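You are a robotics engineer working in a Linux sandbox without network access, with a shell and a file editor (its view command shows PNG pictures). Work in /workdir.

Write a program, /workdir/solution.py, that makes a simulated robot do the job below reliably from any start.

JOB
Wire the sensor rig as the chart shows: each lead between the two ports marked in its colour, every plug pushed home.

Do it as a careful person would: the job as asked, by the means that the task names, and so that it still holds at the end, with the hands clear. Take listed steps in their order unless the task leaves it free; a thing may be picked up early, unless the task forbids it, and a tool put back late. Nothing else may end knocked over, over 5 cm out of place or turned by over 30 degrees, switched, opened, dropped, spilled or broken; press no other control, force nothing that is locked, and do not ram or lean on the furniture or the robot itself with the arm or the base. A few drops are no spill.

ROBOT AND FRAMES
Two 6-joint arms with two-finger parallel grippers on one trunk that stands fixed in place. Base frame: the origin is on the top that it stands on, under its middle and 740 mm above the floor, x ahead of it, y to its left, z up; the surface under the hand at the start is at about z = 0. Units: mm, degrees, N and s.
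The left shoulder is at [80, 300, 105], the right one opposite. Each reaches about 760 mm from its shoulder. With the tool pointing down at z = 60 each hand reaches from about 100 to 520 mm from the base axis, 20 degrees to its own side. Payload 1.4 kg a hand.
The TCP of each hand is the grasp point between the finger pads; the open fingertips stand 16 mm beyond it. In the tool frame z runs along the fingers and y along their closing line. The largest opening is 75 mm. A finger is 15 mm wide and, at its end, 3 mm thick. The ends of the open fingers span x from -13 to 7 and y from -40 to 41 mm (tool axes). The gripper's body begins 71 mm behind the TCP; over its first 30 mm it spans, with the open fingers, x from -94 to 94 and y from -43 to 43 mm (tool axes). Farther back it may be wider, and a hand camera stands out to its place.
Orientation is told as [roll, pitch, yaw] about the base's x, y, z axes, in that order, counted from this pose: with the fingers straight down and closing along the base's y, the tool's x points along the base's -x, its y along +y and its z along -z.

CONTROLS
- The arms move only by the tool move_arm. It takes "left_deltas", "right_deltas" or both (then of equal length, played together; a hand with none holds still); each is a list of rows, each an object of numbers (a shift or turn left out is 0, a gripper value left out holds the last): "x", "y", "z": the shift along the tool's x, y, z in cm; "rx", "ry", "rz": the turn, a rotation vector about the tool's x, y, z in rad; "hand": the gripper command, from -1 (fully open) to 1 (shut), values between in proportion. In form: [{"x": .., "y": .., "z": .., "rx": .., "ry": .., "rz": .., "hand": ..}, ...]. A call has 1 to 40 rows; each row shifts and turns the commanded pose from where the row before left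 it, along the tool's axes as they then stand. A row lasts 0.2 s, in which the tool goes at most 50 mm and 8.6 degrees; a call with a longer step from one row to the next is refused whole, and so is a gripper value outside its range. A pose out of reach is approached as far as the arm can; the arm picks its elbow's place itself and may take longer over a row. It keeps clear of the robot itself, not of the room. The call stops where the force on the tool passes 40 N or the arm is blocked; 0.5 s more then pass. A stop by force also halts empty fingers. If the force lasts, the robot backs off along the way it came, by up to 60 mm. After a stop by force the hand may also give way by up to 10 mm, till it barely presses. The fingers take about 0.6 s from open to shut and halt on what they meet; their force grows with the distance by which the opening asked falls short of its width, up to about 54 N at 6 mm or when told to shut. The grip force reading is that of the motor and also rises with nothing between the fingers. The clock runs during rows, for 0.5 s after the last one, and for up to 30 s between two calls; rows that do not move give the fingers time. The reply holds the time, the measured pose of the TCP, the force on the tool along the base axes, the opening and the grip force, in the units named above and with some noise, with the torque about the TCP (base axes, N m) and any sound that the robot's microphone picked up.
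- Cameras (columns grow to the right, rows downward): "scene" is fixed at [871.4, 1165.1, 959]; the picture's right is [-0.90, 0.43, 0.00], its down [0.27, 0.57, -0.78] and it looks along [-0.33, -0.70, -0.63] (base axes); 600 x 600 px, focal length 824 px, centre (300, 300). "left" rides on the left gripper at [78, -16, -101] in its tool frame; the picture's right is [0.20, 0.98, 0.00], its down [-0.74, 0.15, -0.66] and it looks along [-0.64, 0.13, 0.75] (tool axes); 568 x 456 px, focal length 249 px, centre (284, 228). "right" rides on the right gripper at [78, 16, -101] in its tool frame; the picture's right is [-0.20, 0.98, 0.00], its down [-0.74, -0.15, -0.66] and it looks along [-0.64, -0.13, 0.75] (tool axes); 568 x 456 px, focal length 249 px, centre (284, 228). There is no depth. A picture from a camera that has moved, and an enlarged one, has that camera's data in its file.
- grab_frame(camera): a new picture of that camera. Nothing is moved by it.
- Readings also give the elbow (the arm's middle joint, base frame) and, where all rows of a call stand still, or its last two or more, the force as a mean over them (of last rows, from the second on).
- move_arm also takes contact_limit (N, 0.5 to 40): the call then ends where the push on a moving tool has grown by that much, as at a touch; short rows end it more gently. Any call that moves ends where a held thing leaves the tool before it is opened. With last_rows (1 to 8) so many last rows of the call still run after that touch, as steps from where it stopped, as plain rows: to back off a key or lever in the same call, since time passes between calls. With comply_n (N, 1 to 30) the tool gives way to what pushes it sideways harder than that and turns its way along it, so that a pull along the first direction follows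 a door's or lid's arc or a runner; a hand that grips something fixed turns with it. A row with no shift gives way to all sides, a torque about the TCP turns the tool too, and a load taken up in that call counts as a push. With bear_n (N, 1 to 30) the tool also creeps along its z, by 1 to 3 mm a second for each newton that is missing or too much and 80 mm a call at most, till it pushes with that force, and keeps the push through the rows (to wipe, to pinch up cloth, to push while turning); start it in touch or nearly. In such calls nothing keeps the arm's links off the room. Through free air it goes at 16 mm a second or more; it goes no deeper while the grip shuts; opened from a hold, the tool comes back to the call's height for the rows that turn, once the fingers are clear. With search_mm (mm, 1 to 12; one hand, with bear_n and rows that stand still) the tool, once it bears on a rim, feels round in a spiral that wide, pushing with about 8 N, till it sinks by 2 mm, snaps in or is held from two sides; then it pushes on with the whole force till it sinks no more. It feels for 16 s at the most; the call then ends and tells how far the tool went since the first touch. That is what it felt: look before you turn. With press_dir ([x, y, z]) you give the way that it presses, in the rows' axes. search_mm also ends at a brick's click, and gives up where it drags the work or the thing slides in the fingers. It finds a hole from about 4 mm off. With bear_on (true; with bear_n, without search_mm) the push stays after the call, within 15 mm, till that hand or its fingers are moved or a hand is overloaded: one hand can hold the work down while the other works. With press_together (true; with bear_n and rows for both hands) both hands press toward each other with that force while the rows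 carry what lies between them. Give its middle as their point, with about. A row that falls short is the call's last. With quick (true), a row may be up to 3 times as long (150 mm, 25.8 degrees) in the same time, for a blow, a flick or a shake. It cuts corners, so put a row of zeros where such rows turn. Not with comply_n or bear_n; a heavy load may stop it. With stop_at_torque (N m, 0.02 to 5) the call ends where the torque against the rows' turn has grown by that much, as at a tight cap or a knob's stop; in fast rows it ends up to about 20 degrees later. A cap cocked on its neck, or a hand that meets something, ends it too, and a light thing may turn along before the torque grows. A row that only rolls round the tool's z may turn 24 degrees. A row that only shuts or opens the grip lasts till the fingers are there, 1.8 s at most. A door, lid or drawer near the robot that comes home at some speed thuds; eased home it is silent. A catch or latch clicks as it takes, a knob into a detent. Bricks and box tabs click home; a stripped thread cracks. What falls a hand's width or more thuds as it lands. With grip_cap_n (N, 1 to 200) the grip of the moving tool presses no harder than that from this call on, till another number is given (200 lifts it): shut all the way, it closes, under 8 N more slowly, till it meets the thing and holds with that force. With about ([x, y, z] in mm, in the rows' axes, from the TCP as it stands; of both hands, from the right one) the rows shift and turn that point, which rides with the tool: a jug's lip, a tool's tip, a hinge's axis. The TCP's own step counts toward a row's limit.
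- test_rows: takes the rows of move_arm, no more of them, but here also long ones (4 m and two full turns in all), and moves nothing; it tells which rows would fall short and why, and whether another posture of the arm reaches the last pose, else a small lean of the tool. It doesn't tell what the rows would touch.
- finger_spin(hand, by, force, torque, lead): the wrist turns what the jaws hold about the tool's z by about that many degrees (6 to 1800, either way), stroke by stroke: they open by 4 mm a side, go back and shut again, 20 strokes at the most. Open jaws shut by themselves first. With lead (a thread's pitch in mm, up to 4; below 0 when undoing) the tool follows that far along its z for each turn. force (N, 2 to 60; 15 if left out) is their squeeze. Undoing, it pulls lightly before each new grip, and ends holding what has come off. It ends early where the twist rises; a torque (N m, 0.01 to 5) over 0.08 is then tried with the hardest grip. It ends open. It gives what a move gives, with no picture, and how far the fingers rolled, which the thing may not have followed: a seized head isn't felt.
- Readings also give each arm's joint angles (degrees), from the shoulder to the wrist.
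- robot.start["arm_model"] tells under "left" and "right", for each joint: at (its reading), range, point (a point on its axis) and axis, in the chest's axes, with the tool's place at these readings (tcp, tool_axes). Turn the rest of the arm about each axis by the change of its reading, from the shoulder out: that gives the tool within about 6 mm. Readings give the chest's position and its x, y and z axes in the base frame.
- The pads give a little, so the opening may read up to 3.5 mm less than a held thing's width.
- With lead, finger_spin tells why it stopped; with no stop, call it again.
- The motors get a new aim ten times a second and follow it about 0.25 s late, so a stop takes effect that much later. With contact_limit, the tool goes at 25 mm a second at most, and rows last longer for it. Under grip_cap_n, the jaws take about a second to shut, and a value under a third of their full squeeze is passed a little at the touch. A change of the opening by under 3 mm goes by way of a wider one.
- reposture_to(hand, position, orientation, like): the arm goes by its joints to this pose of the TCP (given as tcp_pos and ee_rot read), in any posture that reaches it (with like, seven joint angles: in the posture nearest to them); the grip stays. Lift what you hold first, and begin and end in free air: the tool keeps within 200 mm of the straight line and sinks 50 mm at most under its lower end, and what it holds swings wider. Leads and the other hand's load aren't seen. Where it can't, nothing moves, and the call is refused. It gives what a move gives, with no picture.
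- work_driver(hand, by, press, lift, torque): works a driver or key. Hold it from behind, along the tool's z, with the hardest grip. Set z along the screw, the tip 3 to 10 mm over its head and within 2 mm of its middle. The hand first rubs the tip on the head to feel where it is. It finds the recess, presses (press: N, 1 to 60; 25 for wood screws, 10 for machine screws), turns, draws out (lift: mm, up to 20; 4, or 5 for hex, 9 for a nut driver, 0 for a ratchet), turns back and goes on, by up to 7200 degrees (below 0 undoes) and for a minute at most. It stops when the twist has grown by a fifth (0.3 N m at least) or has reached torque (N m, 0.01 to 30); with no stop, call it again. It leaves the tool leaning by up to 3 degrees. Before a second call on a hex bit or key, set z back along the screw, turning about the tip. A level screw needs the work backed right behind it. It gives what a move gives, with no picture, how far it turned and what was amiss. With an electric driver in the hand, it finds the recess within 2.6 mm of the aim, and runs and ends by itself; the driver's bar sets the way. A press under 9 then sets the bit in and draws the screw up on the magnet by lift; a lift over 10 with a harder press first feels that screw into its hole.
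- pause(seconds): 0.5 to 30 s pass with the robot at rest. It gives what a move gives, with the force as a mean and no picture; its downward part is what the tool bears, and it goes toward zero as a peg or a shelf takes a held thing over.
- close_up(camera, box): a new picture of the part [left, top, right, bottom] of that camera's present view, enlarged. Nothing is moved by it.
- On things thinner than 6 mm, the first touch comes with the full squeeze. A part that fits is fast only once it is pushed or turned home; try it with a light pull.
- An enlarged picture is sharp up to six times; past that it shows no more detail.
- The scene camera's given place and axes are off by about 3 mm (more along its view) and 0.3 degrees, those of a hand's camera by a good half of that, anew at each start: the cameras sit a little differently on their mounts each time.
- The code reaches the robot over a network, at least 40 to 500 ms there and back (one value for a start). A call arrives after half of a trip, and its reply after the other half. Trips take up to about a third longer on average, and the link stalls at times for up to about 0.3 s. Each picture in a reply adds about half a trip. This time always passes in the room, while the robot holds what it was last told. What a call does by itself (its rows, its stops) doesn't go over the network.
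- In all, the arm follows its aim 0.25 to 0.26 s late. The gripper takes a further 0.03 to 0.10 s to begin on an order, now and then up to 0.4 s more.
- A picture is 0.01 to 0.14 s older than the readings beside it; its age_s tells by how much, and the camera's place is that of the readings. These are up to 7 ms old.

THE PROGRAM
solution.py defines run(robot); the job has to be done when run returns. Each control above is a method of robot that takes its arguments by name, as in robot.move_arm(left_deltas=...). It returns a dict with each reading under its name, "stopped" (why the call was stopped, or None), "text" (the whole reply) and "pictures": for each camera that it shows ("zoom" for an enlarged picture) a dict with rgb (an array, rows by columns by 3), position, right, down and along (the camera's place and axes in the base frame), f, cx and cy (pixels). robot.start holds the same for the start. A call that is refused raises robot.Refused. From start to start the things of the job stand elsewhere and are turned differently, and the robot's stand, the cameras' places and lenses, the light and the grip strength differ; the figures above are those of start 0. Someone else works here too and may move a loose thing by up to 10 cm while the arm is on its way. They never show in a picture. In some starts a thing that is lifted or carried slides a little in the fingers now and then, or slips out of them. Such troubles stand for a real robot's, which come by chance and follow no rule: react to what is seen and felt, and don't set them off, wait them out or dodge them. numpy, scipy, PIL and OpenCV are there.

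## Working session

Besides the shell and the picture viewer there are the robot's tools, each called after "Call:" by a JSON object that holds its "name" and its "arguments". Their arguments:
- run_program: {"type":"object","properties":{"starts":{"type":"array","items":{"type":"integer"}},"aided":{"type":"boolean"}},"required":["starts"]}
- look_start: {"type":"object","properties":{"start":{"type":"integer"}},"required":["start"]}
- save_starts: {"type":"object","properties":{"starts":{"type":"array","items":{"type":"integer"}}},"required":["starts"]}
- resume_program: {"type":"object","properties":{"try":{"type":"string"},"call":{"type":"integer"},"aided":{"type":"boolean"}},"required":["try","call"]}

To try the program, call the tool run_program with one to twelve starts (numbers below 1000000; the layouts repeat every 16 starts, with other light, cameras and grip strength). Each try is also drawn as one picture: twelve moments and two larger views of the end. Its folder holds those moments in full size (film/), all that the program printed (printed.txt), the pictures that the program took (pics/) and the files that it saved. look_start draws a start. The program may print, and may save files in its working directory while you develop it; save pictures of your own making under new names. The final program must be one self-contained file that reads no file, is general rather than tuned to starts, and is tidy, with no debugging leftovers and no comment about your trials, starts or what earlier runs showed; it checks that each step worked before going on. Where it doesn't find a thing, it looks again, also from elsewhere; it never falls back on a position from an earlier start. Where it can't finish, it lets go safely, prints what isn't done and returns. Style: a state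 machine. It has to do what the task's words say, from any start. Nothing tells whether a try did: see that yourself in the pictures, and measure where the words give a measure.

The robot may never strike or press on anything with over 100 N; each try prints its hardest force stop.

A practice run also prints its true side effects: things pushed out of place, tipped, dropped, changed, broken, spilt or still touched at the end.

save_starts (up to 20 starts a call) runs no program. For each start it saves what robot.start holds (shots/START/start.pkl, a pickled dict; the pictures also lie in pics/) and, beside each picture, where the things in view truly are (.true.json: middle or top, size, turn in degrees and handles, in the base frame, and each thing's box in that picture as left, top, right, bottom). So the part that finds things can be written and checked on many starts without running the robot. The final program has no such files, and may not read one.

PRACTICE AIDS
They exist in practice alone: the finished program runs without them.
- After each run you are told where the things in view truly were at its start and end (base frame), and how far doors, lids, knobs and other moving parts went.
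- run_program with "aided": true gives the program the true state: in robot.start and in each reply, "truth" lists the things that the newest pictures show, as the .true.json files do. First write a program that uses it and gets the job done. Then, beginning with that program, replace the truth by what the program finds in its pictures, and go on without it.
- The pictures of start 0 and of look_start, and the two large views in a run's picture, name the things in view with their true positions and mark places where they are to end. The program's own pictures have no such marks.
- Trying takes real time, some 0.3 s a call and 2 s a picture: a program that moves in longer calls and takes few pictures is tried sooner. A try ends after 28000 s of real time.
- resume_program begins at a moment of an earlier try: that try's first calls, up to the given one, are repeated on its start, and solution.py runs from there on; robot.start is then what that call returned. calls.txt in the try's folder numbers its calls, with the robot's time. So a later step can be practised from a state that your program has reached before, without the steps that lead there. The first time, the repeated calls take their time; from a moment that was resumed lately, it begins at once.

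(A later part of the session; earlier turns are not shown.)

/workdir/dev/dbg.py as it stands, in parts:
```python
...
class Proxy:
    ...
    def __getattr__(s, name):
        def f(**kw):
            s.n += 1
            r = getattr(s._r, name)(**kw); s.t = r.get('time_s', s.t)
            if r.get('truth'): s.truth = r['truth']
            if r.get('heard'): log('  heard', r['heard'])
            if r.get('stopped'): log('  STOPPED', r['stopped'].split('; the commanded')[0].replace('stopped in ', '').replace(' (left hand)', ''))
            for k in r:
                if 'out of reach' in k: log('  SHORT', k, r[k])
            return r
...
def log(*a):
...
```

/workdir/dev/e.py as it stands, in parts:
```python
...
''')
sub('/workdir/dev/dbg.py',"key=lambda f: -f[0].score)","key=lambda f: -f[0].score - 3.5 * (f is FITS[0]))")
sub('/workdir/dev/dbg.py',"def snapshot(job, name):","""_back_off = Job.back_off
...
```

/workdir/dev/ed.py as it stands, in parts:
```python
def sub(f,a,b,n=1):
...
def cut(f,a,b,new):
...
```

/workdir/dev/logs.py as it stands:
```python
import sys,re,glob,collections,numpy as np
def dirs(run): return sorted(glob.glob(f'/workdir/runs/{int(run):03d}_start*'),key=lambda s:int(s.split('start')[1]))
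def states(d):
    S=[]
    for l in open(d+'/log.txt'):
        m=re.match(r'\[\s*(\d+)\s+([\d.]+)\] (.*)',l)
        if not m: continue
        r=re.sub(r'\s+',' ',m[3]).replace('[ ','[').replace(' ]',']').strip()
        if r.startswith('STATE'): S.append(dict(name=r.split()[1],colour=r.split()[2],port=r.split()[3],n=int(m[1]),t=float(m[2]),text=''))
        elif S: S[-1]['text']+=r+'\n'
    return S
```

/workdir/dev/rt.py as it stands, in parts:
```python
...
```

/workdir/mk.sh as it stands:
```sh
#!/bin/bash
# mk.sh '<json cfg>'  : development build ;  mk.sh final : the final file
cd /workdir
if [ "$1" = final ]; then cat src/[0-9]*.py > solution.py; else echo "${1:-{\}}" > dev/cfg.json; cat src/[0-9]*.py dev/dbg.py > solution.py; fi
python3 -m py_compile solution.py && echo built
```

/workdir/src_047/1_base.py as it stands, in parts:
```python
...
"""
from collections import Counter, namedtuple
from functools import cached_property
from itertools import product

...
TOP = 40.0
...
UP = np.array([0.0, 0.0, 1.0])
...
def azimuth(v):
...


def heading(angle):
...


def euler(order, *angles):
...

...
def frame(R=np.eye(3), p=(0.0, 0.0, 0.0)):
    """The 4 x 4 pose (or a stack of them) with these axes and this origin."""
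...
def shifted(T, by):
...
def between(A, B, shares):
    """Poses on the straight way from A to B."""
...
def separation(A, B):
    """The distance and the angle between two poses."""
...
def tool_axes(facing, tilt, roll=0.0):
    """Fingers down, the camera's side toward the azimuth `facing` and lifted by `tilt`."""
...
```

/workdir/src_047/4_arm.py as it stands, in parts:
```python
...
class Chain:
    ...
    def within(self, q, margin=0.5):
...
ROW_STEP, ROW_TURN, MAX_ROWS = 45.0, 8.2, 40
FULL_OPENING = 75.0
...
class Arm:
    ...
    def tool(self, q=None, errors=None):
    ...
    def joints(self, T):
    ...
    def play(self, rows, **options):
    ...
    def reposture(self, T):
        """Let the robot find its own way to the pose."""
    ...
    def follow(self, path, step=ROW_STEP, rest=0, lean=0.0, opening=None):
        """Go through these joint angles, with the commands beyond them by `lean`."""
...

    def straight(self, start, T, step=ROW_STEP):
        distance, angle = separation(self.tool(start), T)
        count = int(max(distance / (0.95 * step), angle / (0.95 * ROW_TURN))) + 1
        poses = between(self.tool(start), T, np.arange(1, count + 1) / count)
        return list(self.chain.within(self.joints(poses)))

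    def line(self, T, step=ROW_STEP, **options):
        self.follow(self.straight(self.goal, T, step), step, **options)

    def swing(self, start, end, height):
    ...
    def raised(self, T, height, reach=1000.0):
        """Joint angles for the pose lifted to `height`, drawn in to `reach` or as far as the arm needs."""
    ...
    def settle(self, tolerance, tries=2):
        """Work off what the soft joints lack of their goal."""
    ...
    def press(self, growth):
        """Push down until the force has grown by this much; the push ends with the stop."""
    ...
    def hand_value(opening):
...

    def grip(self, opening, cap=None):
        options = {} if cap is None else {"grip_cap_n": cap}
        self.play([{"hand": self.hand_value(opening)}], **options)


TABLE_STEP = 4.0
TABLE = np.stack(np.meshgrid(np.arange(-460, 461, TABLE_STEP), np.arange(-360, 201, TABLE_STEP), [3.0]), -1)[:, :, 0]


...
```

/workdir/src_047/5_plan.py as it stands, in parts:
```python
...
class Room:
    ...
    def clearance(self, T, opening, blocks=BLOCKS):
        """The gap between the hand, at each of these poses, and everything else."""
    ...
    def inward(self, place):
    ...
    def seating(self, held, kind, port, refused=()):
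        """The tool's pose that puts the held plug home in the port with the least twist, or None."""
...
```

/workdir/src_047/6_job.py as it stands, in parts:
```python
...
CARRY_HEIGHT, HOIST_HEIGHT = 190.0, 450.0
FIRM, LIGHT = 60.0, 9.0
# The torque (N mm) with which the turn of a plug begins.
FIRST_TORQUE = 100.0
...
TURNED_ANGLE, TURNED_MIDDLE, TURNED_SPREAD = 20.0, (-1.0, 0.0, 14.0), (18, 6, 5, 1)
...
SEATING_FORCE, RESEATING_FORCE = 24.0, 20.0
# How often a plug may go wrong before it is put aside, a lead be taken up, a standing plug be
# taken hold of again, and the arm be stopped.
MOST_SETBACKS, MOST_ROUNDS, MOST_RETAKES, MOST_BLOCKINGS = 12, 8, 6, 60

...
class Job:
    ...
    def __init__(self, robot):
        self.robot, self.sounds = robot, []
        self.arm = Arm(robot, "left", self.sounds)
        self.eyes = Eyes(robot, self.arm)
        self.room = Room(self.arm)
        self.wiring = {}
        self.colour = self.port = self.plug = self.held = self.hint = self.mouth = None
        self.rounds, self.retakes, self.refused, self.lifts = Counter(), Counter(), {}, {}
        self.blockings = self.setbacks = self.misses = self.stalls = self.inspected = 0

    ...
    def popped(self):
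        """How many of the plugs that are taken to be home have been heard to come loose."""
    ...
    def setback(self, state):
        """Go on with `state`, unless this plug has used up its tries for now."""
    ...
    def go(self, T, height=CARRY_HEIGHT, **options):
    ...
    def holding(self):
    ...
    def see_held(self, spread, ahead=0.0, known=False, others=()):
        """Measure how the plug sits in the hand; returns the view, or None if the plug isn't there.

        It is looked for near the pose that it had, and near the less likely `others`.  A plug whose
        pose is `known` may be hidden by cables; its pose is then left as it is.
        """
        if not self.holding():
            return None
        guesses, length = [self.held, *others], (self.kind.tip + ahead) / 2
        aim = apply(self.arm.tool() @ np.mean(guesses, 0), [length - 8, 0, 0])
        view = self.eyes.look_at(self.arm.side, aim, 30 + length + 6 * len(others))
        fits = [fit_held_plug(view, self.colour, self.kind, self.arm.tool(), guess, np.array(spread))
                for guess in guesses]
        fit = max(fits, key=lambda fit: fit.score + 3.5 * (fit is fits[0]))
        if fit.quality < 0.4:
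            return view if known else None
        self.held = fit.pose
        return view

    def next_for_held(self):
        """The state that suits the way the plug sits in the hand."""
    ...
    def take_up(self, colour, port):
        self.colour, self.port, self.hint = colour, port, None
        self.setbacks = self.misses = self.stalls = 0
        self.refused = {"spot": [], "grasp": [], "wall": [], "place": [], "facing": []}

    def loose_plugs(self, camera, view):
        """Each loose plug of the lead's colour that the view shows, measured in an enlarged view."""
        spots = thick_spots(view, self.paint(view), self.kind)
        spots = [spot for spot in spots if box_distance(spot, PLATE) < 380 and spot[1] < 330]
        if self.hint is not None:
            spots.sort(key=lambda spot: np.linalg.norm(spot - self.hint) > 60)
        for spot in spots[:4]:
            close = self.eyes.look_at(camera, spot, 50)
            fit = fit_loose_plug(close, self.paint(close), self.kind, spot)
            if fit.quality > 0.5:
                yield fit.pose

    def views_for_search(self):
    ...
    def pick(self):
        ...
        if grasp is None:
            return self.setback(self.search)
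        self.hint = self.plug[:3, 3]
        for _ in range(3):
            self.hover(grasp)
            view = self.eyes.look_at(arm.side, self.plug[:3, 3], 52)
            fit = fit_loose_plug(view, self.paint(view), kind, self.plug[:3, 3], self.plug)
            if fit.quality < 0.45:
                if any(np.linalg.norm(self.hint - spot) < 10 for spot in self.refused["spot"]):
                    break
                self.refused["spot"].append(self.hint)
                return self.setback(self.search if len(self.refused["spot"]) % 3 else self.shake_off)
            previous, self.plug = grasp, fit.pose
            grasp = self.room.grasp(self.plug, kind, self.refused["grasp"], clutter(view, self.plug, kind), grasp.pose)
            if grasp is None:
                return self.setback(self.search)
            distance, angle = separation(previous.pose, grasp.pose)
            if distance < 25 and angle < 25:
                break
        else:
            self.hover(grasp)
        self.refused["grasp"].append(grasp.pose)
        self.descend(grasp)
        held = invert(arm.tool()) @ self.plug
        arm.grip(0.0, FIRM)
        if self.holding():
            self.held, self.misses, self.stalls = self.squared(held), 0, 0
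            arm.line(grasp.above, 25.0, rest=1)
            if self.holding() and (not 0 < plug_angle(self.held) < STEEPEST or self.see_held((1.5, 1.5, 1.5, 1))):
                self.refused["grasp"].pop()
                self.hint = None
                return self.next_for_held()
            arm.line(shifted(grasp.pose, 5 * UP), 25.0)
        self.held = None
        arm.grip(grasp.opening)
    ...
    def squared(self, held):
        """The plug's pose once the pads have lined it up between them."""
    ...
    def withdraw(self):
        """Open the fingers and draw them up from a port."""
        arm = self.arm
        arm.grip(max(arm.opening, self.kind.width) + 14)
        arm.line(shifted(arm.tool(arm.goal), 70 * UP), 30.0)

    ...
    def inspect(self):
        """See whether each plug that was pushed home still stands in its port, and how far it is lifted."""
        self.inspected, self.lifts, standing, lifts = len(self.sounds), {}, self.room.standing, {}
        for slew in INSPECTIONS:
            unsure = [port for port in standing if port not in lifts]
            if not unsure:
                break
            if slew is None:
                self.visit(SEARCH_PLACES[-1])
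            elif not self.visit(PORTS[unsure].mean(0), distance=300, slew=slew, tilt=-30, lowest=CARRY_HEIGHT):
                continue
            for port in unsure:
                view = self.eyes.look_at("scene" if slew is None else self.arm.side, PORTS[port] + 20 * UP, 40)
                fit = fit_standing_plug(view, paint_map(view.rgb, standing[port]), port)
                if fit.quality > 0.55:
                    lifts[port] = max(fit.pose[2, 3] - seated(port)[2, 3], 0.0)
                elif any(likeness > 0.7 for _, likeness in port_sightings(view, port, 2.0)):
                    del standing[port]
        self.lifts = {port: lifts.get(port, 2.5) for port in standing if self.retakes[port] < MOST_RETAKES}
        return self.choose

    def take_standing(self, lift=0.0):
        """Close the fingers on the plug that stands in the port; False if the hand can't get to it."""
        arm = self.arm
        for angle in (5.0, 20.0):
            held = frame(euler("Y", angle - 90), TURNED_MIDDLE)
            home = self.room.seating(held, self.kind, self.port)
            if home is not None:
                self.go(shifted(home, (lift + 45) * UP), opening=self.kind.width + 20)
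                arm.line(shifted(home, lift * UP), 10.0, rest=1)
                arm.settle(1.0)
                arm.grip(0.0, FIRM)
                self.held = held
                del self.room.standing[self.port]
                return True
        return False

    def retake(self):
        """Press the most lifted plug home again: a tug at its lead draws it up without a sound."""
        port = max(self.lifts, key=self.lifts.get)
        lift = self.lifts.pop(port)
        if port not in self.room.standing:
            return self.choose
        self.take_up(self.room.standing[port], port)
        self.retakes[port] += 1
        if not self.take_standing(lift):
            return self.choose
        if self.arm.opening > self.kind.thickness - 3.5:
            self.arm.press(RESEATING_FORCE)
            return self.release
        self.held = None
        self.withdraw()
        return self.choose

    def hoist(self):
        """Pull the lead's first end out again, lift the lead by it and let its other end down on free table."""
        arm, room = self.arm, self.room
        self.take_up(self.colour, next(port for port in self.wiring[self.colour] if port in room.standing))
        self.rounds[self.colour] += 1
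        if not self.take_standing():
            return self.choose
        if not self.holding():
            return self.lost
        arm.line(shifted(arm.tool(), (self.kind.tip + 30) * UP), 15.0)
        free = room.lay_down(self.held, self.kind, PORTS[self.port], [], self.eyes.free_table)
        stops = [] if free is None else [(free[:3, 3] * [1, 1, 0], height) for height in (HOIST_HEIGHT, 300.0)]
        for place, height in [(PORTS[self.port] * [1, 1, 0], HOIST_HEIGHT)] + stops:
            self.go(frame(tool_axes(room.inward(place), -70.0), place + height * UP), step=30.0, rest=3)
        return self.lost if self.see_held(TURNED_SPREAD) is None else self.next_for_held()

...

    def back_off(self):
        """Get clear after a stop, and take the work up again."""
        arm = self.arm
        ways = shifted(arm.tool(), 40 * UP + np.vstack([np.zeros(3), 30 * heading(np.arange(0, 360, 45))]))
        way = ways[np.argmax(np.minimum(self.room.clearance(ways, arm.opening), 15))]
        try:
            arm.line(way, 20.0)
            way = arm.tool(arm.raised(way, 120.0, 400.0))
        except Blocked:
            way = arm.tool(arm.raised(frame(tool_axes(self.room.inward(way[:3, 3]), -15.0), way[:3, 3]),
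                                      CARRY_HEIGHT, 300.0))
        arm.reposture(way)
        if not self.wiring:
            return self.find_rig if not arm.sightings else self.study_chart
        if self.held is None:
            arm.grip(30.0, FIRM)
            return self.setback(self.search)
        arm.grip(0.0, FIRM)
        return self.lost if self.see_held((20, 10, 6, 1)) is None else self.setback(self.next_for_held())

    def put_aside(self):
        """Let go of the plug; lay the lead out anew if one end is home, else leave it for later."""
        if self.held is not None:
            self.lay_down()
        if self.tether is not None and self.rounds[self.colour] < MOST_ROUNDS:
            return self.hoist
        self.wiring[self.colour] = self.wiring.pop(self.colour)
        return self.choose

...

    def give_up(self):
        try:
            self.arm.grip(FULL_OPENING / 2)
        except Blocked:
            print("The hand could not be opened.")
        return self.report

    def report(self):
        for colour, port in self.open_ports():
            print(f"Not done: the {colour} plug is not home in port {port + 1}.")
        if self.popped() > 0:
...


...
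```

```bash
cd /workdir/dev && ls /workdir | head -50; cat lg.sh sm.sh; python3 rt.py 47 2>/dev/null | head -60
```

```text
__pycache__
b.sh
dev
kin.py
mk.sh
mont.py
pics
runs
shots
solution.py
src
src_029
src_030
src_031
src_033
src_040
src_042
src_043
src_047
start0
v
#!/bin/bash
# lg.sh run_start from to [pattern to drop]
r=$(printf "/workdir/runs/%03d_start%s" ${1%_*} ${1#*_})
awk -v a=${2:-0} -v b=${3:-99999} '{n=substr($0,2,4)+0} n>=a && n<=b' $r/log.txt | grep -vE "${4:-^XXX}" | sed -E 's/ +/ /g; s/\[ /[/g; s/ \]/]/g' | cut -c1-170
#!/bin/bash
# compact story of a run: sm.sh 30_1 [from to]
/workdir/dev/lg.sh $1 ${2:-20} ${3:-99999} 'drift|learn|  over|ports|spots|  grasp|grip|move|chart|survey|STOPPED row|  port ' | python3 -c "
import sys,re
out=[]
for l in sys.stdin:
    m=re.match(r'\[(\d+) ([\d.]+)\] (.*)',l.strip())
    if not m: out.append(l.strip()); continue
    n,t,r=m.groups()
    if r.startswith('STATE'):
        s=r.split()
        if s[1]=='choose': out.append('\n')
        elif s[1] in('search',): out.append(f'\n@{n} {t[:-2]}s SEARCH {s[2]} {s[3]}')
        elif s[1] not in ('turn','push','release'): out.append(f'@{n}{s[1].upper()}')
    elif r.startswith('loose'):
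        m=re.match(r'loose v(\d+) q (\S+) \[(\S+) (\S+) (\S+)\] az (\S+) el (\S+) roll (\S+)',r); g=m.groups(); out.append(f'L{g[0]}:{g[1][1:]}({float(g[2]):.0f},{float(g[3]):.0f},{float(g[4]):.0f};{g[5]}' + (f' e{g[6]}' if abs(int(g[6]))>6 else '') + (f' r{g[7]}' if abs(int(g[7]))>8 else '')+')')
    elif r.startswith('held'):
        m=re.match(r'held v(\d+) q (\S+) phi (\S+)>(\S+) c \[(\S+) (\S+) (\S+)\].*?(?:tilt (\S+))?$',r); g=m.groups(); out.append(f'H{g[0]}:'+(f'q{g[1]} ' if float(g[1])<0.8 else '')+f'{g[2]}>{float(g[3]):.0f}c{float(g[4]):.0f},{float(g[6]):.0f}'+(f'[{g[7]}]' if g[7] and '-t' in sys.argv else ''))
    elif r.startswith('stroke'):
        m=re.match(r'stroke \(\((\S+), (\S+), \S+\), (\S+), .* az (\S+) el (\S+)',r); out.append('W(%s,%s;%s,%s)'%(m[1],m[2],m[4],m[5]) if m else 'W-none')
    elif r.startswith('laydown'):
        m=re.match(r'laydown \[(\S+) (\S+) \S+ az (\S+)',r); out.append(f'->({float(m[1]):.0f},{float(m[2]):.0f};{m[3]})' if m else '->none')
    elif r.startswith('stands'):
        m=re.match(r'stands v(\d+) port (\d+) q (\S+) \[\S+ \S+ (\S+)\]',r); out.append(f'S{m[2]}:{m[3][1:]}/{m[4]}')
    elif r.startswith('heard'): out.append('*'+r[6:]+'*')
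    elif r.startswith(('seek','press')): out.append(r.split()[0]+re.search(r'tip (.*)',r)[1])
    else: out.append('!'+r[:110]+'!')
print(re.sub(r'\n\s*\n','\n',' '.join(out)))
" $4
047_start96 0:56/2 1:53/1 2:56/3 3:56/3 4:45/1 6:56/2 7:53/1 8:56/2 9:45/1 10:56/2
047_start97 0:56/1 1:54/1 2:56/1 3:56/4 4:45/0 6:56/1 7:53/1 8:55/1 9:45/0 10:56/3
047_start99 555 choose purple 0 2.50 [] []
047_start99 708 choose orange 11 0.10 [] []
047_start99 963 back_off blue 6 None ['heard pop', 'passed'] []
047_start99 1143 back_off blue 6 None ['passed'] ['heard pop']
047_start99 0:56/3 1:53/1 2:56/2 3:56/4 4:45/1 6:56/1 7:53/1 8:56/2 9:46/1 10:56/0
47_start100 0:56/2 1:53/0 2:56/2 3:56/2 4:45/1 6:56/2 7:53/1 8:56/3 9:45/1 10:56/3
47_start101 0:56/3 1:53/1 2:56/3 3:56/2 4:45/0 6:56/2 7:53/1 8:55/1 9:45/0 10:56/3
47_start102 816 back_off blue 3 None ['passed'] ['heard pop']
47_start102 None
47_start104 0:56/1 1:53/0 2:56/3 3:56/2 4:45/1 6:56/2 7:54/1 8:56/3 9:45/0 10:56/4
47_start105 782 back_off yellow 1 None ['passed'] []
47_start105 1000 choose purple 0 0.00 [] []
47_start105 0:56/4 1:53/1 2:56/3 3:56/3 4:45/0 6:56/4 7:53/1 8:56/1 9:45/1 10:56/2
47_start107 0:56/3 1:53/1 2:55/0 3:57/2 4:45/1 6:57/2 7:54/1 8:55/1 9:45/0 10:56/1
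47_start108 0:56/1 1:53/0 2:56/3 3:56/3 4:45/1 6:56/2 7:53/0 8:55/0 9:46/0 10:56/3
47_start110 853 release blue 6 18.70 ['passed'] []
47_start110 0:56/3 1:53/1 2:56/2 3:56/3 4:46/0 6:56/2 7:53/0 8:56/2 9:45/1 10:56/0
47_start111 0:56/1 1:53/1 2:56/1 3:56/2 4:45/0 6:56/0 7:53/0 8:56/2 9:45/0 10:56/1
166 {'red': [9.9, 10.0, 10.3, 10.9, 11.5], 'orange': [0.1, 9.4, 9.7, 10.0, 11.4], 'purple': [0.0, 15.8, 16.1, 17.2, 17.8], 'yellow': [9.2, 9.4, 9.7, 10.3, 11.2], 'green': [12.3, 12.5, 12.7, 12.9, 13.4], 'blue': [15.9, 15.9, 16.1, 16.8, 18.7]}
```

```bash
cd /workdir/dev && ./lg.sh 47_99 958 970 'drift' ; echo ----; ./lg.sh 47_99 1140 1150 'drift'; echo ----; ./lg.sh 47_102 812 824 'drift'; echo ---; ./lg.sh 47_105 780 790 'drift'; echo ---; ./lg.sh 47_110 851 862 drift; grep -n "stopped" ../runs/047_start105/calls.txt | head -5; sed -n 780,792p ../runs/047_start105/calls.txt | cut -c1-300
```

```text
[958 1771.1] move [-81.8 -49. 68.9] az 0 el -5 roll 0 err [-0.6 0.6 -0.6] 0.6deg o 30.70 
[959 1772.3] grip 0.00 60.00 -> 9.70
[960 1775.2] STOPPED row 10: the force on the tool changed by as much as was asked
[960 1775.2] press (20.0,) None tip [0.3 1.9 -14.7]
[960 1775.2] STATE release yellow 7
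[961 1776.5] grip 25.00 None -> 24.50
[962 1777.9] move [-80.1 -48.4 138.1] az -0 el -7 roll -2 err [0.8 0. -3.8] 0.3deg o 24.50 
[962 1777.9] STATE choose yellow 7
[963 1777.9] STATE retake yellow 7
[964 1777.9] heights 0:56/2 1:53/1 2:56/2 3:56/2 4:45/1 6:56/4 7:53/1 8:56/2 9:46/0 10:56/2
[965 1781.9] move [-129.8 -49. 113.9] az 0 el -5 roll 0 err [0.9 -0.7 -2.] 0.3deg o 36.50 
[966 1784.0] move [-129.8 -49. 68.9] az 0 el -5 roll 0 err [-1.5 1.5 4.7] 1.1deg o 36.50 
[967 1785.0] move [-129.8 -49. 68.9] az 0 el -5 roll 0 err [-1.2 1.2 1.2] 1.1deg o 36.50 
[968 1786.2] move [-129.8 -49. 68.9] az 0 el -5 roll 0 err [-0.7 1.1 -0.8] 1.0deg o 36.50 
[969 1787.7] heard pop
[969 1787.7] STOPPED row 1: the force on the tool passed its limit at 40 N (the readings are from after the stop)
[969 1787.7] STATE back_off blue 6
[970 1789.3] move [-100.4 -48.3 114.1] az 0 el -6 roll -1 err [-5.4 0.7 -3.8] 1.2deg o 16.60 
----
[1140 2081.0] STOPPED row 7: the force on the tool changed by as much as was asked
[1140 2081.0] press (20.0,) None tip [0.6 1.6 -14.4]
[1140 2081.0] STATE release orange 11
[1141 2082.2] grip 25.00 None -> 24.30
[1142 2083.7] move [134.8 -48. 138.6] az -0 el -5 roll -1 err [0.4 -2.6 -2.7] 1.3deg o 24.30 
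[1142 2083.7] STATE choose orange 11
[1143 2083.7] STATE retake orange 11
[1144 2083.7] heights 0:56/3 1:53/0 2:56/2 3:56/2 4:45/1 6:56/3 7:53/0 8:56/3 9:46/0 10:56/2
[1145 2088.7] move [-129.8 -49. 113.9] az 0 el -5 roll 0 err [-1.5 -1.9 -2.3] 1.0deg o 36.70 
[1146 2090.8] move [-129.8 -49. 68.9] az 0 el -5 roll 0 err [0. -2.4 0.7] 0.9deg o 36.70 
[1147 2091.9] move [-129.8 -49. 68.9] az 0 el -5 roll 0 err [0.2 -1.1 0.5] 0.9deg o 36.70 
[1148 2093.0] move [-129.8 -49. 68.9] az 0 el -5 roll 0 err [0.3 -0. 0.1] 0.9deg o 36.70 
[1149 2094.2] STOPPED row 1: the force on the tool passed its limit at 40 N (the readings are from after the stop)
[1149 2094.2] STATE back_off blue 6
[1150 2095.7] heard pop
[1150 2095.7] move [-108.6 -25.6 111.8] az 0 el -5 roll 0 err [-1.5 -1.6 -4.5] 0.6deg o 16.20 
----
[812 1176.4] grip 0.00 60.00 -> 16.80
[813 1178.8] STOPPED row 9: the force on the tool changed by as much as was asked
[813 1178.8] press (20.0,) None tip [-1.2 3.2 -8.5]
[813 1178.8] STATE release blue 6
[814 1179.8] grip 31.00 None -> 31.00
[815 1181.0] move [-130. -47. 139.3] az 0 el -6 roll -2 err [1.2 -1.6 -2.7] 0.7deg o 31.00 
[815 1181.0] STATE choose blue 6
[816 1181.0] STATE retake blue 6
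[817 1181.0] heights 0:56/3 1:53/1 2:56/1 3:56/5 4:45/1 6:56/1 7:53/1 8:56/2 9:45/1 10:56/2
[818 1184.2] move [26.2 45. 113.9] az 0 el -5 roll 0 err [-3. 1.3 0.7] 0.5deg o 37.00 
[819 1186.1] move [26.2 45. 68.9] az 0 el -5 roll 0 err [-1.2 -1.6 0.9] 0.7deg o 37.00 
[820 1186.9] move [26.2 45. 68.9] az 0 el -5 roll 0 err [-0.1 -1.2 -0.9] 0.9deg o 36.90 
[821 1187.7] move [26.2 45. 68.9] az 0 el -5 roll 0 err [0.3 -1.2 -0.8] 0.9deg o 36.50 
[822 1188.8] STOPPED row 1: the force on the tool passed its limit at 40 N (the readings are from after the stop)
[822 1188.8] STATE back_off blue 3
[823 1190.1] heard pop
[823 1190.1] move [26.6 75.6 109.5] az -0 el -5 roll 0 err [-2.6 -0.5 -2.7] 0.6deg o 16.10 
---
[780 1189.1] grip 25.00 None -> 24.80
[781 1190.3] move [-80.3 -50. 137.8] az -1 el -6 roll -2 err [-0.6 1.2 -4.] 0.5deg o 24.80 
[781 1190.3] STATE choose yellow 7
[782 1190.3] STATE retake yellow 7
[783 1190.3] heights 0:56/2 1:53/1 2:56/3 3:56/0 4:45/1 6:56/4 7:53/1 8:55/1 9:45/1 10:56/3
[784 1193.7] move [-69.8 45. 113.8] az -0 el -5 roll -0 err [-5.7 0.2 0.6] 0.7deg o 30.70 
[785 1195.5] move [-69.8 45. 68.8] az -0 el -5 roll -0 err [-1.5 -2.8 5.1] 0.5deg o 30.70 
[786 1196.3] move [-69.8 45. 68.8] az -0 el -5 roll -0 err [-0.7 -0.8 1.8] 0.5deg o 30.70 
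[787 1197.2] move [-69.8 45. 68.8] az -0 el -5 roll -0 err [-1.1 -0.4 -0.] 0.5deg o 30.70 
[788 1198.0] STOPPED row 1: the force on the tool passed its limit at 40 N (the readings are from after the stop)
[788 1198.0] STATE back_off yellow 1
[789 1199.4] move [-71. 44. 115.4] az 1 el -6 roll -0 err [-0. -0.6 -7.2] 0.8deg o 13.30 
---
[851 1579.5] grip 25.00 None -> 24.80
[852 1580.9] move [134.9 -48.6 137.1] az 0 el -5 roll -1 err [-0.1 -1.4 -2.7] 1.2deg o 24.80 
[852 1580.9] STATE choose orange 11
[853 1580.9] STATE retake orange 11
[854 1580.9] heights 0:56/2 1:53/1 2:56/3 3:56/4 4:46/0 6:56/4 8:56/3 9:45/1 10:56/1 11:53/1
[855 1585.4] move [-129.8 -49. 113.8] az 0 el -5 roll 0 err [-2.3 0.7 -1.8] 1.2deg o 36.90 
[856 1587.4] move [-129.8 -49. 68.8] az 0 el -5 roll 0 err [-2.4 2.9 5.4] 0.8deg o 36.90 
[857 1588.4] move [-129.8 -49. 68.8] az 0 el -5 roll 0 err [-1.3 2.1 2.5] 1.1deg o 36.90 
[858 1589.5] move [-129.8 -49. 68.8] az 0 el -5 roll 0 err [-0.4 0.5 -0.3] 1.1deg o 36.90 
[859 1595.2] grip 0.00 60.00 -> 18.70
[860 1597.4] STOPPED row 7: the force on the tool passed its limit at 40 N (the readings are from after the stop)
[860 1597.4] press (20.0,) None tip [-0.8 3.8 -8.8]
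[860 1597.4] STATE release blue 6
[861 1598.6] grip 34.90 None -> 35.20
[862 1600.0] move [-129.7 -46.6 138.9] az 1 el -6 roll -2 err [-0.8 0.4 -1.9] 0.2deg o 35.20 
[862 1600.0] STATE choose blue 6
780 1189.1 s move_arm
781 1190.3 s move_arm
782 1190.5 s close_up
783 1190.9 s close_up
784 1193.7 s move_arm
785 1195.5 s move_arm
786 1196.3 s move_arm
787 1197.2 s move_arm
788 1198.0 s move_arm
789 1199.4 s move_arm
790 1200.3 s reposture_to
791 1201.3 s move_arm
792 1201.4 s close_up
```

```bash
cd /workdir/dev && ./lg.sh 47_102 915 945 'drift|loose|spots' | cut -c1-220; grep -n "SHORT" ../runs/047_start102/log.txt | head -3 | cut -c1-600
```

```text
[915 1329.5] STOPPED row 6: the force on the tool passed its limit at 40 N (the readings are from after the stop)
[915 1329.5] STATE back_off blue 3
[916 1330.3] SHORT left hand out of reach, approached as far as the arm can row 1 (row 1: joint 4 at its end (1 is at the shoulder); short by 15.0 mm and 3.0 degrees)
[918 1332.0] grip 0.00 60.00 -> 2.40
[918 1332.0] STATE lost blue 3
[918 1332.0] STATE lay_down blue 3
[918 1332.0] laydown [-368.7 -45.5 24.9] az 51 el 3 roll 0 (0.6s)
[919 1334.4] STOPPED row 6: the force on the tool passed its limit at 40 N (the readings are from after the stop)
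[919 1334.4] STATE back_off blue 3
[920 1335.2] SHORT left hand out of reach, approached as far as the arm can row 1 (row 1: joint 4 at its end (1 is at the shoulder); short by 13.0 mm and 3.0 degrees)
[922 1337.0] grip 0.00 60.00 -> 2.70
[922 1337.0] STATE lost blue 3
[922 1337.0] STATE lay_down blue 3
[922 1337.0] laydown [-208.9 -126.4 25.2] az 50 el 6 roll 0 (0.7s)
[923 1340.3] STOPPED row 11: the force on the tool passed its limit at 41 N (the readings are from after the stop)
[923 1340.3] STATE back_off blue 3
[924 1341.2] SHORT left hand out of reach, approached as far as the arm can row 1 (row 1: joint 4 at its end (1 is at the shoulder); short by 12.0 mm and 3.0 degrees)
[926 1343.1] grip 0.00 60.00 -> 2.40
[926 1343.1] STATE lost blue 3
[926 1343.1] STATE lay_down blue 3
[926 1343.1] laydown [-153.4 -143.7 25.2] az 67 el 6 roll 0 (0.6s)
[927 1347.7] STOPPED row 17: the force on the tool passed its limit at 46 N (the readings are from after the stop)
[927 1347.7] STATE back_off blue 3
[928 1348.5] SHORT left hand out of reach, approached as far as the arm can row 1 (row 1: joint 4 at its end (1 is at the shoulder); short by 12.0 mm and 3.0 degrees)
[929 1348.5] STATE back_off blue 3
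[930 1349.5] SHORT left hand out of reach, approached as far as the arm can row 1 (row 1: joint 4 at its end (1 is at the shoulder); short by 12.0 mm and 3.0 degrees)
[931 1349.5] STATE back_off blue 3
[932 1350.4] SHORT left hand out of reach, approached as far as the arm can row 1 (row 1: joint 4 at its end (1 is at the shoulder); short by 12.0 mm and 3.0 degrees)
[933 1350.4] STATE back_off blue 3
[934 1351.5] SHORT left hand out of reach, approached as far as the arm can row 1 (row 1: joint 4 at its end (1 is at the shoulder); short by 12.0 mm and 3.0 degrees)
[935 1351.5] STATE back_off blue 3
[936 1352.4] SHORT left hand out of reach, approached as far as the arm can row 1 (row 1: joint 4 at its end (1 is at the shoulder); short by 11.0 mm and 3.0 degrees)
[937 1352.4] STATE back_off blue 3
[938 1353.3] SHORT left hand out of reach, approached as far as the arm can row 1 (row 1: joint 4 at its end (1 is at the shoulder); short by 13.0 mm and 3.0 degrees)
[939 1353.3] STATE back_off blue 3
[940 1354.3] SHORT left hand out of reach, approached as far as the arm can row 1 (row 1: joint 4 at its end (1 is at the shoulder); short by 12.0 mm and 3.0 degrees)
[941 1354.3] STATE back_off blue 3
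[942 1355.2] SHORT left hand out of reach, approached as far as the arm can row 1 (row 1: joint 4 at its end (1 is at the shoulder); short by 12.0 mm and 3.0 degrees)
[943 1355.2] STATE back_off blue 3
[944 1356.1] SHORT left hand out of reach, approached as far as the arm can row 1 (row 1: joint 4 at its end (1 is at the shoulder); short by 12.0 mm and 3.0 degrees)
[945 1356.1] STATE back_off blue 3
170:[ 106  174.9]   SHORT left hand out of reach, approached as far as the arm can row 2 (row 2: the arm would meet the robot's body; short by 33.0 mm and 0.0 degrees)
409:[ 272  419.2]   SHORT left hand out of reach, approached as far as the arm can row 6 (row 6: joint 4 at its end (1 is at the shoulder); short by 5.0 mm and 7.0 degrees)
1255:[ 880 1282.1]   SHORT left hand out of reach, approached as far as the arm can row 1 (row 1: joint 4 at its end (1 is at the shoulder); short by 18.0 mm and 4.0 degrees)
```

```bash
cd /workdir/dev && cat snap.py ed.py; ./sm.sh 47_102 816 935 | cut -c1-3500
```

```text
"""load a snapshot into a Job on a kinematic stand-in for the robot"""
from vw import *
import time
class Fake:
    class Refused(Exception): pass
    def __init__(s,start): s.start=start; s.job=None; s.n=0
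    def move_arm(s,left_deltas=None,**k):
        A=s.job.arm; s.n+=1
        for r in left_deltas:
            assert np.linalg.norm([r.get(a,0) for a in 'xyz'])<=5 and np.linalg.norm([r.get(a,0) for a in ('rx','ry','rz')])<=0.1501
        T=A.aim
        return dict(stopped=None,left_tcp_pos=T[:3,3],left_ee_rot=Rotation.from_matrix(T[:3,:3]@TOOL_DOWN).as_euler('xyz',degrees=True),left_opening=A.opening,left_contact_force=[0,0,0],text='')
def pp(T): return f'{T[:3,3].round()} az {azimuth(T[:3,0]):.0f} el {np.degrees(np.arcsin(T[2,0])):.0f} roll {np.degrees(np.arcsin(T[2,1])):.0f}'
def snaps(run): return sorted(int(os.path.basename(f)[:4]) for f in glob.glob(rd(run)+'/st/*.pkl'))
def job_at(run,n=None):
    n=snaps(run)[-1] if n is None else n
    F=Fake(pickle.load(open(rd(run)+'/start.pkl','rb'))); job=F.job=Job(F)
    S=pickle.load(open(f'{rd(run)}/st/{n:04d}.pkl','rb'))
    for k,o in dict(job=job,arm=job.arm,eyes=job.eyes,room=job.room).items(): o.__dict__.update(S[k])
    job.name=S['state']; return job
def sub(f,a,b,n=1):
    f={'B':'1_base','V':'2_view','P':'3_plug','A':'4_arm','R':'5_plan','J':'6_job'}.get(f,f); f=f if '/' in f else f'/workdir/src/{f}.py'
    s=open(f).read(); assert s.count(a)>=1,(f,a); open(f,'w').write(s.replace(a,b) if n==0 else s.replace(a,b,n))
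def cut(f,a,b,new):
    f={'B':'1_base','V':'2_view','P':'3_plug','A':'4_arm','R':'5_plan','J':'6_job'}.get(f,f); f=f if '/' in f else f'/workdir/src/{f}.py'
    s=open(f).read(); i=s.index(a); k=s.index(b,i) if b else len(s); open(f,'w').write(s[:i]+new+s[k:])
@816RETAKE !heights 0:56/3 1:53/1 2:56/1 3:56/5 4:45/1 6:56/1 7:53/1 8:56/2 9:45/1 10:56/2! @822BACK_OFF *pop* 
@825 1192s SEARCH blue 3 L827:.28(22,56,49;-71 r48) L828:.36(-70,62,45;45) L829:.25(-50,53,48;-171 r88) L832:.33(-69,63,45;46) L833:.19(-140,26,13;27) L834:.31(-24,63,49;170 e-10 r45) L835:.31(-70,61,45;46) L838:.39(-100,16,46;-132 r72) L839:.22(-43,73,49;-2 r89) L840:.23(36,49,48;-63 r90) L841:.40(-54,72,46;7 r-29) L844:.37(-139,18,44;21 r-52) L845:.17(-114,34,48;52 r89) L850:.41(-115,15,47;35 r-24) L851:.21(-125,46,13;13) @863PUT_ASIDE @863HOIST @868LOST 
@869 1263s SEARCH blue 3 L872:.54(16,70,47;115 r-35) @872PICK L874:.70(15,68,47;114 r-37) @878LAY_DOWN ->(-195,-245;71) @879BACK_OFF !SHORT left hand out of reach, approached as far as the arm can row 1 (row 1: joint 4 at its end (1 is at the s! H883:q0.73 -95>-97c-20,15 @883LAY_DOWN ->(-257,-242;73) @884BACK_OFF !SHORT left hand out of reach, approached as far as the arm can row 1 (row 1: joint 4 at its end (1 is at the s! H888:-97>-94c-19,13 @888LAY_DOWN ->(-314,-203;68) @889BACK_OFF !SHORT left hand out of reach, approached as far as the arm can row 1 (row 1: joint 4 at its end (1 is at the s! H893:-94>-93c-18,12 @893LAY_DOWN ->(-212,-185;60) @894BACK_OFF H898:-93>-96c-19,14 @898LAY_DOWN ->(-157,-203;80) *thud* @899BACK_OFF !SHORT left hand out of reach, approached as far as the arm can row 1 (row 1: joint 4 at its end (1 is at the s! @902LOST @902LAY_DOWN ->(-353,-164;64) @903BACK_OFF !SHORT left hand out of reach, approached as far as the arm can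 row 1 (row 1: joint 4 at its end (1 is at the s! @906LOST @906LAY_DOWN ->(-371,-105;58) @907BACK_OFF !SHORT left hand out of reach, approached as far as the arm can row 1 (row 1: joint 4 at its end (1 is at the s! @910LOST @910LAY_DOWN ->(-272,-165;60) @911BACK_OFF !SHORT left hand out of reach, approached as far as the arm can row 1 (row 1: joint 4 at its end (1 is at the s! @914LOST @914LAY_DOWN ->(-311,-125;57) @915BACK_OFF !SHORT left hand out of reach, approached as far as the arm can row 1 (row 1: joint 4 at its end (1 is at the s! @918LOST @918LAY_DOWN ->(-369,-46;51) @919BACK_OFF !SHORT left hand out of reach, approached as far as the arm can row 1 (row 1: joint 4 at its end (1 is at the s! @922LOST @922LAY_DOWN ->(-209,-126;50) @923BACK_OFF !SHORT left hand out of reach, approached as far as the arm can row 1 (row 1: joint 4 at its end (1 is at the s! @926LOST @926LAY_DOWN ->(-153,-144;67) @927BACK_OFF !SHORT left hand out of reach, approached as far as the arm can row 1 (row 1: joint 4 at its end (1 is at the s! @929BACK_OFF !SHORT left hand out of reach, approached as far as the arm can row 1 (row 1: joint 4 at its end (1 is at the s! @931BACK_OFF !SHORT left hand out of reach, approached as far as the arm can row 1 (row 1: joint 4 at its end (1 is at the s! @933BACK_OFF !SHORT left hand out of reach, approached as far as the arm can row 1 (row 1: joint 4 at its end (1 is at the s! @935BACK_OFF
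```

```bash
cd /workdir/dev && cat > e48.py <<'EOF'
from ed import *
sub('B', "from collections import Counter, namedtuple\n", "from collections import Counter, namedtuple\nfrom contextlib import suppress\n")
# arm
cut('A', "    def straight(self, start, T", "    def line(", '''    def straight(self, start, T, step=ROW_STEP):
        """Joint angles along the straight way to the pose; at a joint's limit the tool leans to keep to it."""
        distance, angle = separation(self.tool(start), T)
        count = int(max(distance / (0.95 * step), angle / (0.95 * ROW_TURN))) + 1
        poses = between(self.tool(start), T, np.arange(1, count + 1) / count)
        axes = self.tool(self.chain.within(self.joints(poses)))[:, :3, :3]
        return list(self.chain.within(self.joints(frame(axes, poses[:, :3, 3]))))

''')
cut('A', "    def grip(self, opening, cap=None):", "\n\nTABLE_STEP", '''    def grip(self, opening, cap=None):
        """Open or shut the fingers; if a stop halts them, they are told once more."""
        options = {} if cap is None else {"grip_cap_n": cap}
        for _ in range(2):
            with suppress(Blocked):
                self.play([{"hand": self.hand_value(opening)}], **options)
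                return
''')
# job
sub('J', "FIRM, LIGHT = 60.0, 9.0\n", "# The grip's force: to carry a plug, to let it turn, and to close in on one that stands fast.\nFIRM, LIGHT, GENTLE = 60.0, 9.0, 7.0\n")
sub('J', "self.blockings = self.setbacks = self.misses = self.stalls = self.inspected = 0", "self.blockings = self.setbacks = self.misses = self.stalls = self.snags = self.inspected = 0")
sub('J', "self.setbacks = self.misses = self.stalls = 0\n        self.refused", "self.setbacks = self.misses = self.stalls = self.snags = 0\n        self.refused")
sub('J', "self.held, self.misses, self.stalls = self.squared(held), 0, 0", "self.held = self.squared(held)\n            self.misses = self.stalls = self.snags = 0")
sub('J', '''            if fit.quality > 0.5:
                yield fit.pose
''', '''            if fit.quality > 0.5 and self.doubts(fit.pose[:3, 3]) < 2:
                yield fit.pose

    def doubts(self, place):
        """How often a plug that was seen at this place has not shown there from above."""
        return sum(np.linalg.norm(place - spot) < 10 for spot in self.refused["spot"])
''')
sub('J', '''                if any(np.linalg.norm(self.hint - spot) < 10 for spot in self.refused["spot"]):
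                    break
                self.refused["spot"].append(self.hint)
''', '''                self.refused["spot"].append(self.hint)
                # A plug on the table that shows again and again from aside is only hidden from above.
                if self.doubts(self.hint) > 1 and self.hint[2] < TOP - 5:
                    break
''')
sub('J', "self.inspected, self.lifts, standing, lifts = len(self.sounds), {}, self.room.standing, {}", "since, standing, lifts = len(self.sounds), self.room.standing, {}")
sub('J', "        self.lifts = {port: lifts.get", "        self.inspected = since\n        self.lifts = {port: lifts.get")
cut('J', "    def take_standing(self", "    def hoist(self):", '''    def take_standing(self, lift=0.0):
        """Take hold of the plug that stands in the port; False if the fingers don't find it."""
        arm, kind = self.arm, self.kind
        for angle in (5.0, 20.0):
            held = frame(euler("Y", angle - 90), TURNED_MIDDLE)
            home = self.room.seating(held, kind, self.port, self.refused["facing"])
            if home is None:
                continue
            self.go(shifted(home, (lift + 45) * UP), opening=kind.width + 20)
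            arm.line(shifted(home, lift * UP), 10.0, rest=1)
            arm.settle(1.0)
            arm.grip(0.0, GENTLE)
            if arm.opening > kind.thickness - 3.5:
                arm.grip(0.0, FIRM)
                self.held = held
                del self.room.standing[self.port]
                return True
            self.refused["facing"].append(azimuth(home[:3, 0]))
            self.withdraw()
        if self.popped() > 0:
            del self.room.standing[self.port]
        return False

    def retake(self):
        """Press the most lifted plug home again: a tug at its lead draws it up without a sound."""
        port = max(self.lifts, key=self.lifts.get)
        lift = self.lifts.pop(port)
        if port not in self.room.standing:
            return self.choose
        self.take_up(self.room.standing[port], port)
        self.retakes[port] += 1
        if not self.take_standing(lift):
            return self.choose
        self.arm.press(RESEATING_FORCE)
        return self.release

''')
sub('J', '''        if not self.holding():
            return self.lost
        arm.line(shifted(arm.tool(), (self.kind.tip + 30)''', '''        arm.line(shifted(arm.tool(), (self.kind.tip + 30)''')
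sub('J', "arm.grip(max(arm.opening, self.kind.width) + 14)", "arm.grip(max(arm.opening, self.kind.width) + 14, FIRM)")
cut('J', "    def back_off(self):", "    def put_aside(self):", '''    def get_clear(self):
        """Bring the joints back from their limits, and the hand up and away from what is near it."""
        arm = self.arm
        with suppress(Blocked):
            if np.any(arm.chain.within(arm.q) != arm.q):
                arm.follow([arm.chain.within(arm.q, 4.0)])
        ways = shifted(arm.tool(), 40 * UP + np.vstack([np.zeros(3), 30 * heading(np.arange(0, 360, 45))]))
        way = ways[np.argmax(np.minimum(self.room.clearance(ways, arm.opening), 15))]
        with suppress(Blocked):
            arm.line(way, 20.0)
            arm.reposture(arm.tool(arm.raised(way, 120.0, 400.0)))
            return
        for tilt, reach in ((-15.0, 300.0), (-40.0, 400.0), (-60.0, 300.0)):
            with suppress(Blocked):
                pose = frame(tool_axes(self.room.inward(way[:3, 3]), tilt), way[:3, 3])
                arm.reposture(arm.tool(arm.raised(pose, CARRY_HEIGHT, reach)))
                return

    def back_off(self):
        """Get clear after a stop, and take the work up again; a plug that keeps catching is let go."""
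        self.snags += 1
        if self.held is None or self.snags > MOST_SNAGS:
            self.held = None
            self.arm.grip(max(self.arm.opening, 30.0), FIRM)
        self.get_clear()
        if not self.wiring:
            return self.find_rig if not self.arm.sightings else self.study_chart
        if self.held is None:
            return self.choose if self.port in self.room.standing else self.setback(self.search)
        self.arm.grip(0.0, FIRM)
        return self.lost if self.see_held((20, 10, 6, 1)) is None else self.setback(self.next_for_held())

''')
sub('J', '''# How often a plug may go wrong before it is put aside, a lead be taken up, a standing plug be
# taken hold of again, and the arm be stopped.
MOST_SETBACKS, MOST_ROUNDS, MOST_RETAKES, MOST_BLOCKINGS = 12, 8, 6, 60''', '''# How often a plug may go wrong before it is put aside, a lead be taken up, a standing plug be
# taken hold of again, and the arm be stopped: with one plug in the hand, and in all.
MOST_SETBACKS, MOST_ROUNDS, MOST_RETAKES, MOST_SNAGS, MOST_BLOCKINGS = 12, 8, 6, 2, 60''')
cut('J', "    def give_up(self):", "    def report(self):", '''    def give_up(self):
        self.arm.grip(FULL_OPENING / 2, FIRM)
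        self.get_clear()
        return self.report

''')
sub('/workdir/dev/dbg.py', "            r = getattr(s._r, name)(**kw); s.t", "            try: r = getattr(s._r, name)(**kw)\n            except s.Refused as e: log('  REFUSED', name, str(e)[:300]); raise\n            s.t")
EOF
python3 e48.py && cd .. && ./mk.sh '{}' && cd dev && python3 po.py 47 | tail -40
```

```text
built
el 0                   n  15 ok  14 found  14 fwd   0.6 sd 1.1 side  -0.5 sd 1.1 dt 6.0 h 4.4
J5 0                   n   9 ok   6 found   6 fwd  -2.1 sd 0.7 side  -0.8 sd 0.9 dt 4.6 h -3.6
J5 70                  n  15 ok  11 found  11 fwd  -1.0 sd 2.6 side  -0.9 sd 1.2 dt 5.7 h 2.4
J5 80                  n  34 ok  25 found  27 fwd   0.1 sd 1.3 side  -0.4 sd 1.3 dt 5.8 h 3.4
J5 87                  n  27 ok  26 found  26 fwd   0.7 sd 1.1 side  -0.3 sd 1.0 dt 5.1 h 3.0
J5 93                  n  19 ok  18 found  18 fwd   0.9 sd 0.8 side   0.2 sd 0.5 dt 7.2 h 1.3
J5 100                 n  55 ok  44 found  44 fwd   0.0 sd 1.2 side  -0.2 sd 0.6 dt 5.9 h -1.3
J5 110                 n  12 ok  10 found  10 fwd  -1.4 sd 1.2 side  -0.3 sd 0.6 dt 4.5 h -1.9
J6 -180                n  53 ok  42 found  44 fwd  -0.2 sd 1.5 side  -0.7 sd 1.2 dt 5.5 h 1.6
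J6 -80                 n  16 ok  13 found  13 fwd   0.6 sd 1.5 side  -0.4 sd 1.3 dt 7.3 h 4.1
J6 -40                 n   9 ok   7 found   7 fwd  -1.6 sd 2.5 side  -0.2 sd 0.7 dt 5.3 h 3.2
J6 0                   n   2 ok   2 found   2 fwd   0.6 sd 0.3 side   0.0 sd 0.1 dt 7.5 h 0.1
J6 40                  n  83 ok  71 found  71 fwd   0.2 sd 1.3 side  -0.1 sd 0.6 dt 5.7 h -0.4
J6 80                  n   8 ok   5 found   5 fwd  -0.7 sd 0.7 side  -0.3 sd 0.4 dt 4.2 h -1.9
port 0                 n  15 ok  11 found  10 fwd  -1.8 sd 1.8 side  -0.1 sd 0.6 dt 6.9 h -0.7
port 1                 n  13 ok  12 found  12 fwd   0.9 sd 1.0 side   0.2 sd 0.7 dt 7.0 h 2.5
port 2                 n  14 ok  13 found  13 fwd   0.6 sd 1.0 side  -0.0 sd 0.6 dt 7.2 h 2.3
port 3                 n  13 ok  12 found  12 fwd  -0.6 sd 0.9 side  -0.3 sd 0.5 dt 4.3 h -1.6
port 4                 n  12 ok  12 found  12 fwd   1.0 sd 1.3 side  -0.7 sd 1.2 dt 6.8 h 2.7
port 5                 n  17 ok   9 found   9 fwd   0.4 sd 1.7 side  -1.3 sd 0.8 dt 7.3 h 4.3
port 6                 n  15 ok  13 found  13 fwd  -0.9 sd 1.2 side  -0.3 sd 0.7 dt 5.0 h -3.6
port 7                 n  17 ok  11 found  12 fwd   0.5 sd 1.2 side   0.3 sd 0.8 dt 5.1 h 1.1
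port 8                 n  14 ok  13 found  13 fwd   1.0 sd 0.9 side  -0.0 sd 0.5 dt 5.5 h -0.1
port 9                 n  13 ok  12 found  13 fwd   0.2 sd 1.2 side  -0.2 sd 1.2 dt 5.8 h 2.1
port 10                n  14 ok  10 found  10 fwd  -1.2 sd 0.9 side  -1.1 sd 1.1 dt 4.4 h -3.9
port 11                n  14 ok  12 found  13 fwd  -0.4 sd 1.3 side  -0.2 sd 1.1 dt 4.9 h 4.0
seen                   n 134 ok 117 found 119 fwd   0.1 sd 1.4 side  -0.3 sd 0.9 dt 5.6 h 0.8
unseen                 n  37 ok  23 found  23 fwd  -0.8 sd 2.0 side  -0.4 sd 1.0 dt 6.9 h 0.7
47_100                 n  15 ok  12 found  13 fwd  -0.3 sd 1.4 side  -0.4 sd 0.6 dt 5.0 h 0.9
47_101                 n  13 ok   9 found   9 fwd  -0.4 sd 0.9 side   0.3 sd 0.8 dt 5.4 h 1.1
47_102                 n  13 ok  13 found  13 fwd   0.3 sd 1.2 side  -0.6 sd 0.9 dt 6.8 h 1.5
47_104                 n  17 ok  10 found  10 fwd   1.8 sd 0.8 side   0.7 sd 0.7 dt 4.8 h 1.0
47_105                 n  16 ok  13 found  14 fwd  -1.6 sd 1.9 side  -0.7 sd 0.7 dt 5.6 h -0.1
47_107                 n  12 ok  12 found  12 fwd  -0.6 sd 0.9 side  -0.3 sd 0.7 dt 6.6 h 0.5
47_108                 n  12 ok  11 found  11 fwd   0.0 sd 1.1 side  -0.3 sd 0.3 dt 5.5 h 0.5
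47_110                 n  14 ok   9 found   9 fwd   1.0 sd 1.0 side  -0.5 sd 0.9 dt 5.3 h 1.4
47_111                 n  15 ok  11 found  11 fwd   0.4 sd 1.1 side  -0.7 sd 0.6 dt 5.9 h 1.1
47_96                  n  12 ok  12 found  12 fwd   0.4 sd 1.5 side  -0.3 sd 1.3 dt 5.9 h 0.4
47_97                  n  14 ok  11 found  11 fwd  -0.5 sd 1.2 side   0.5 sd 0.8 dt 6.1 h 0.9
47_99                  n  18 ok  17 found  17 fwd  -0.1 sd 1.5 side  -0.7 sd 1.1 dt 7.2 h 0.5
```

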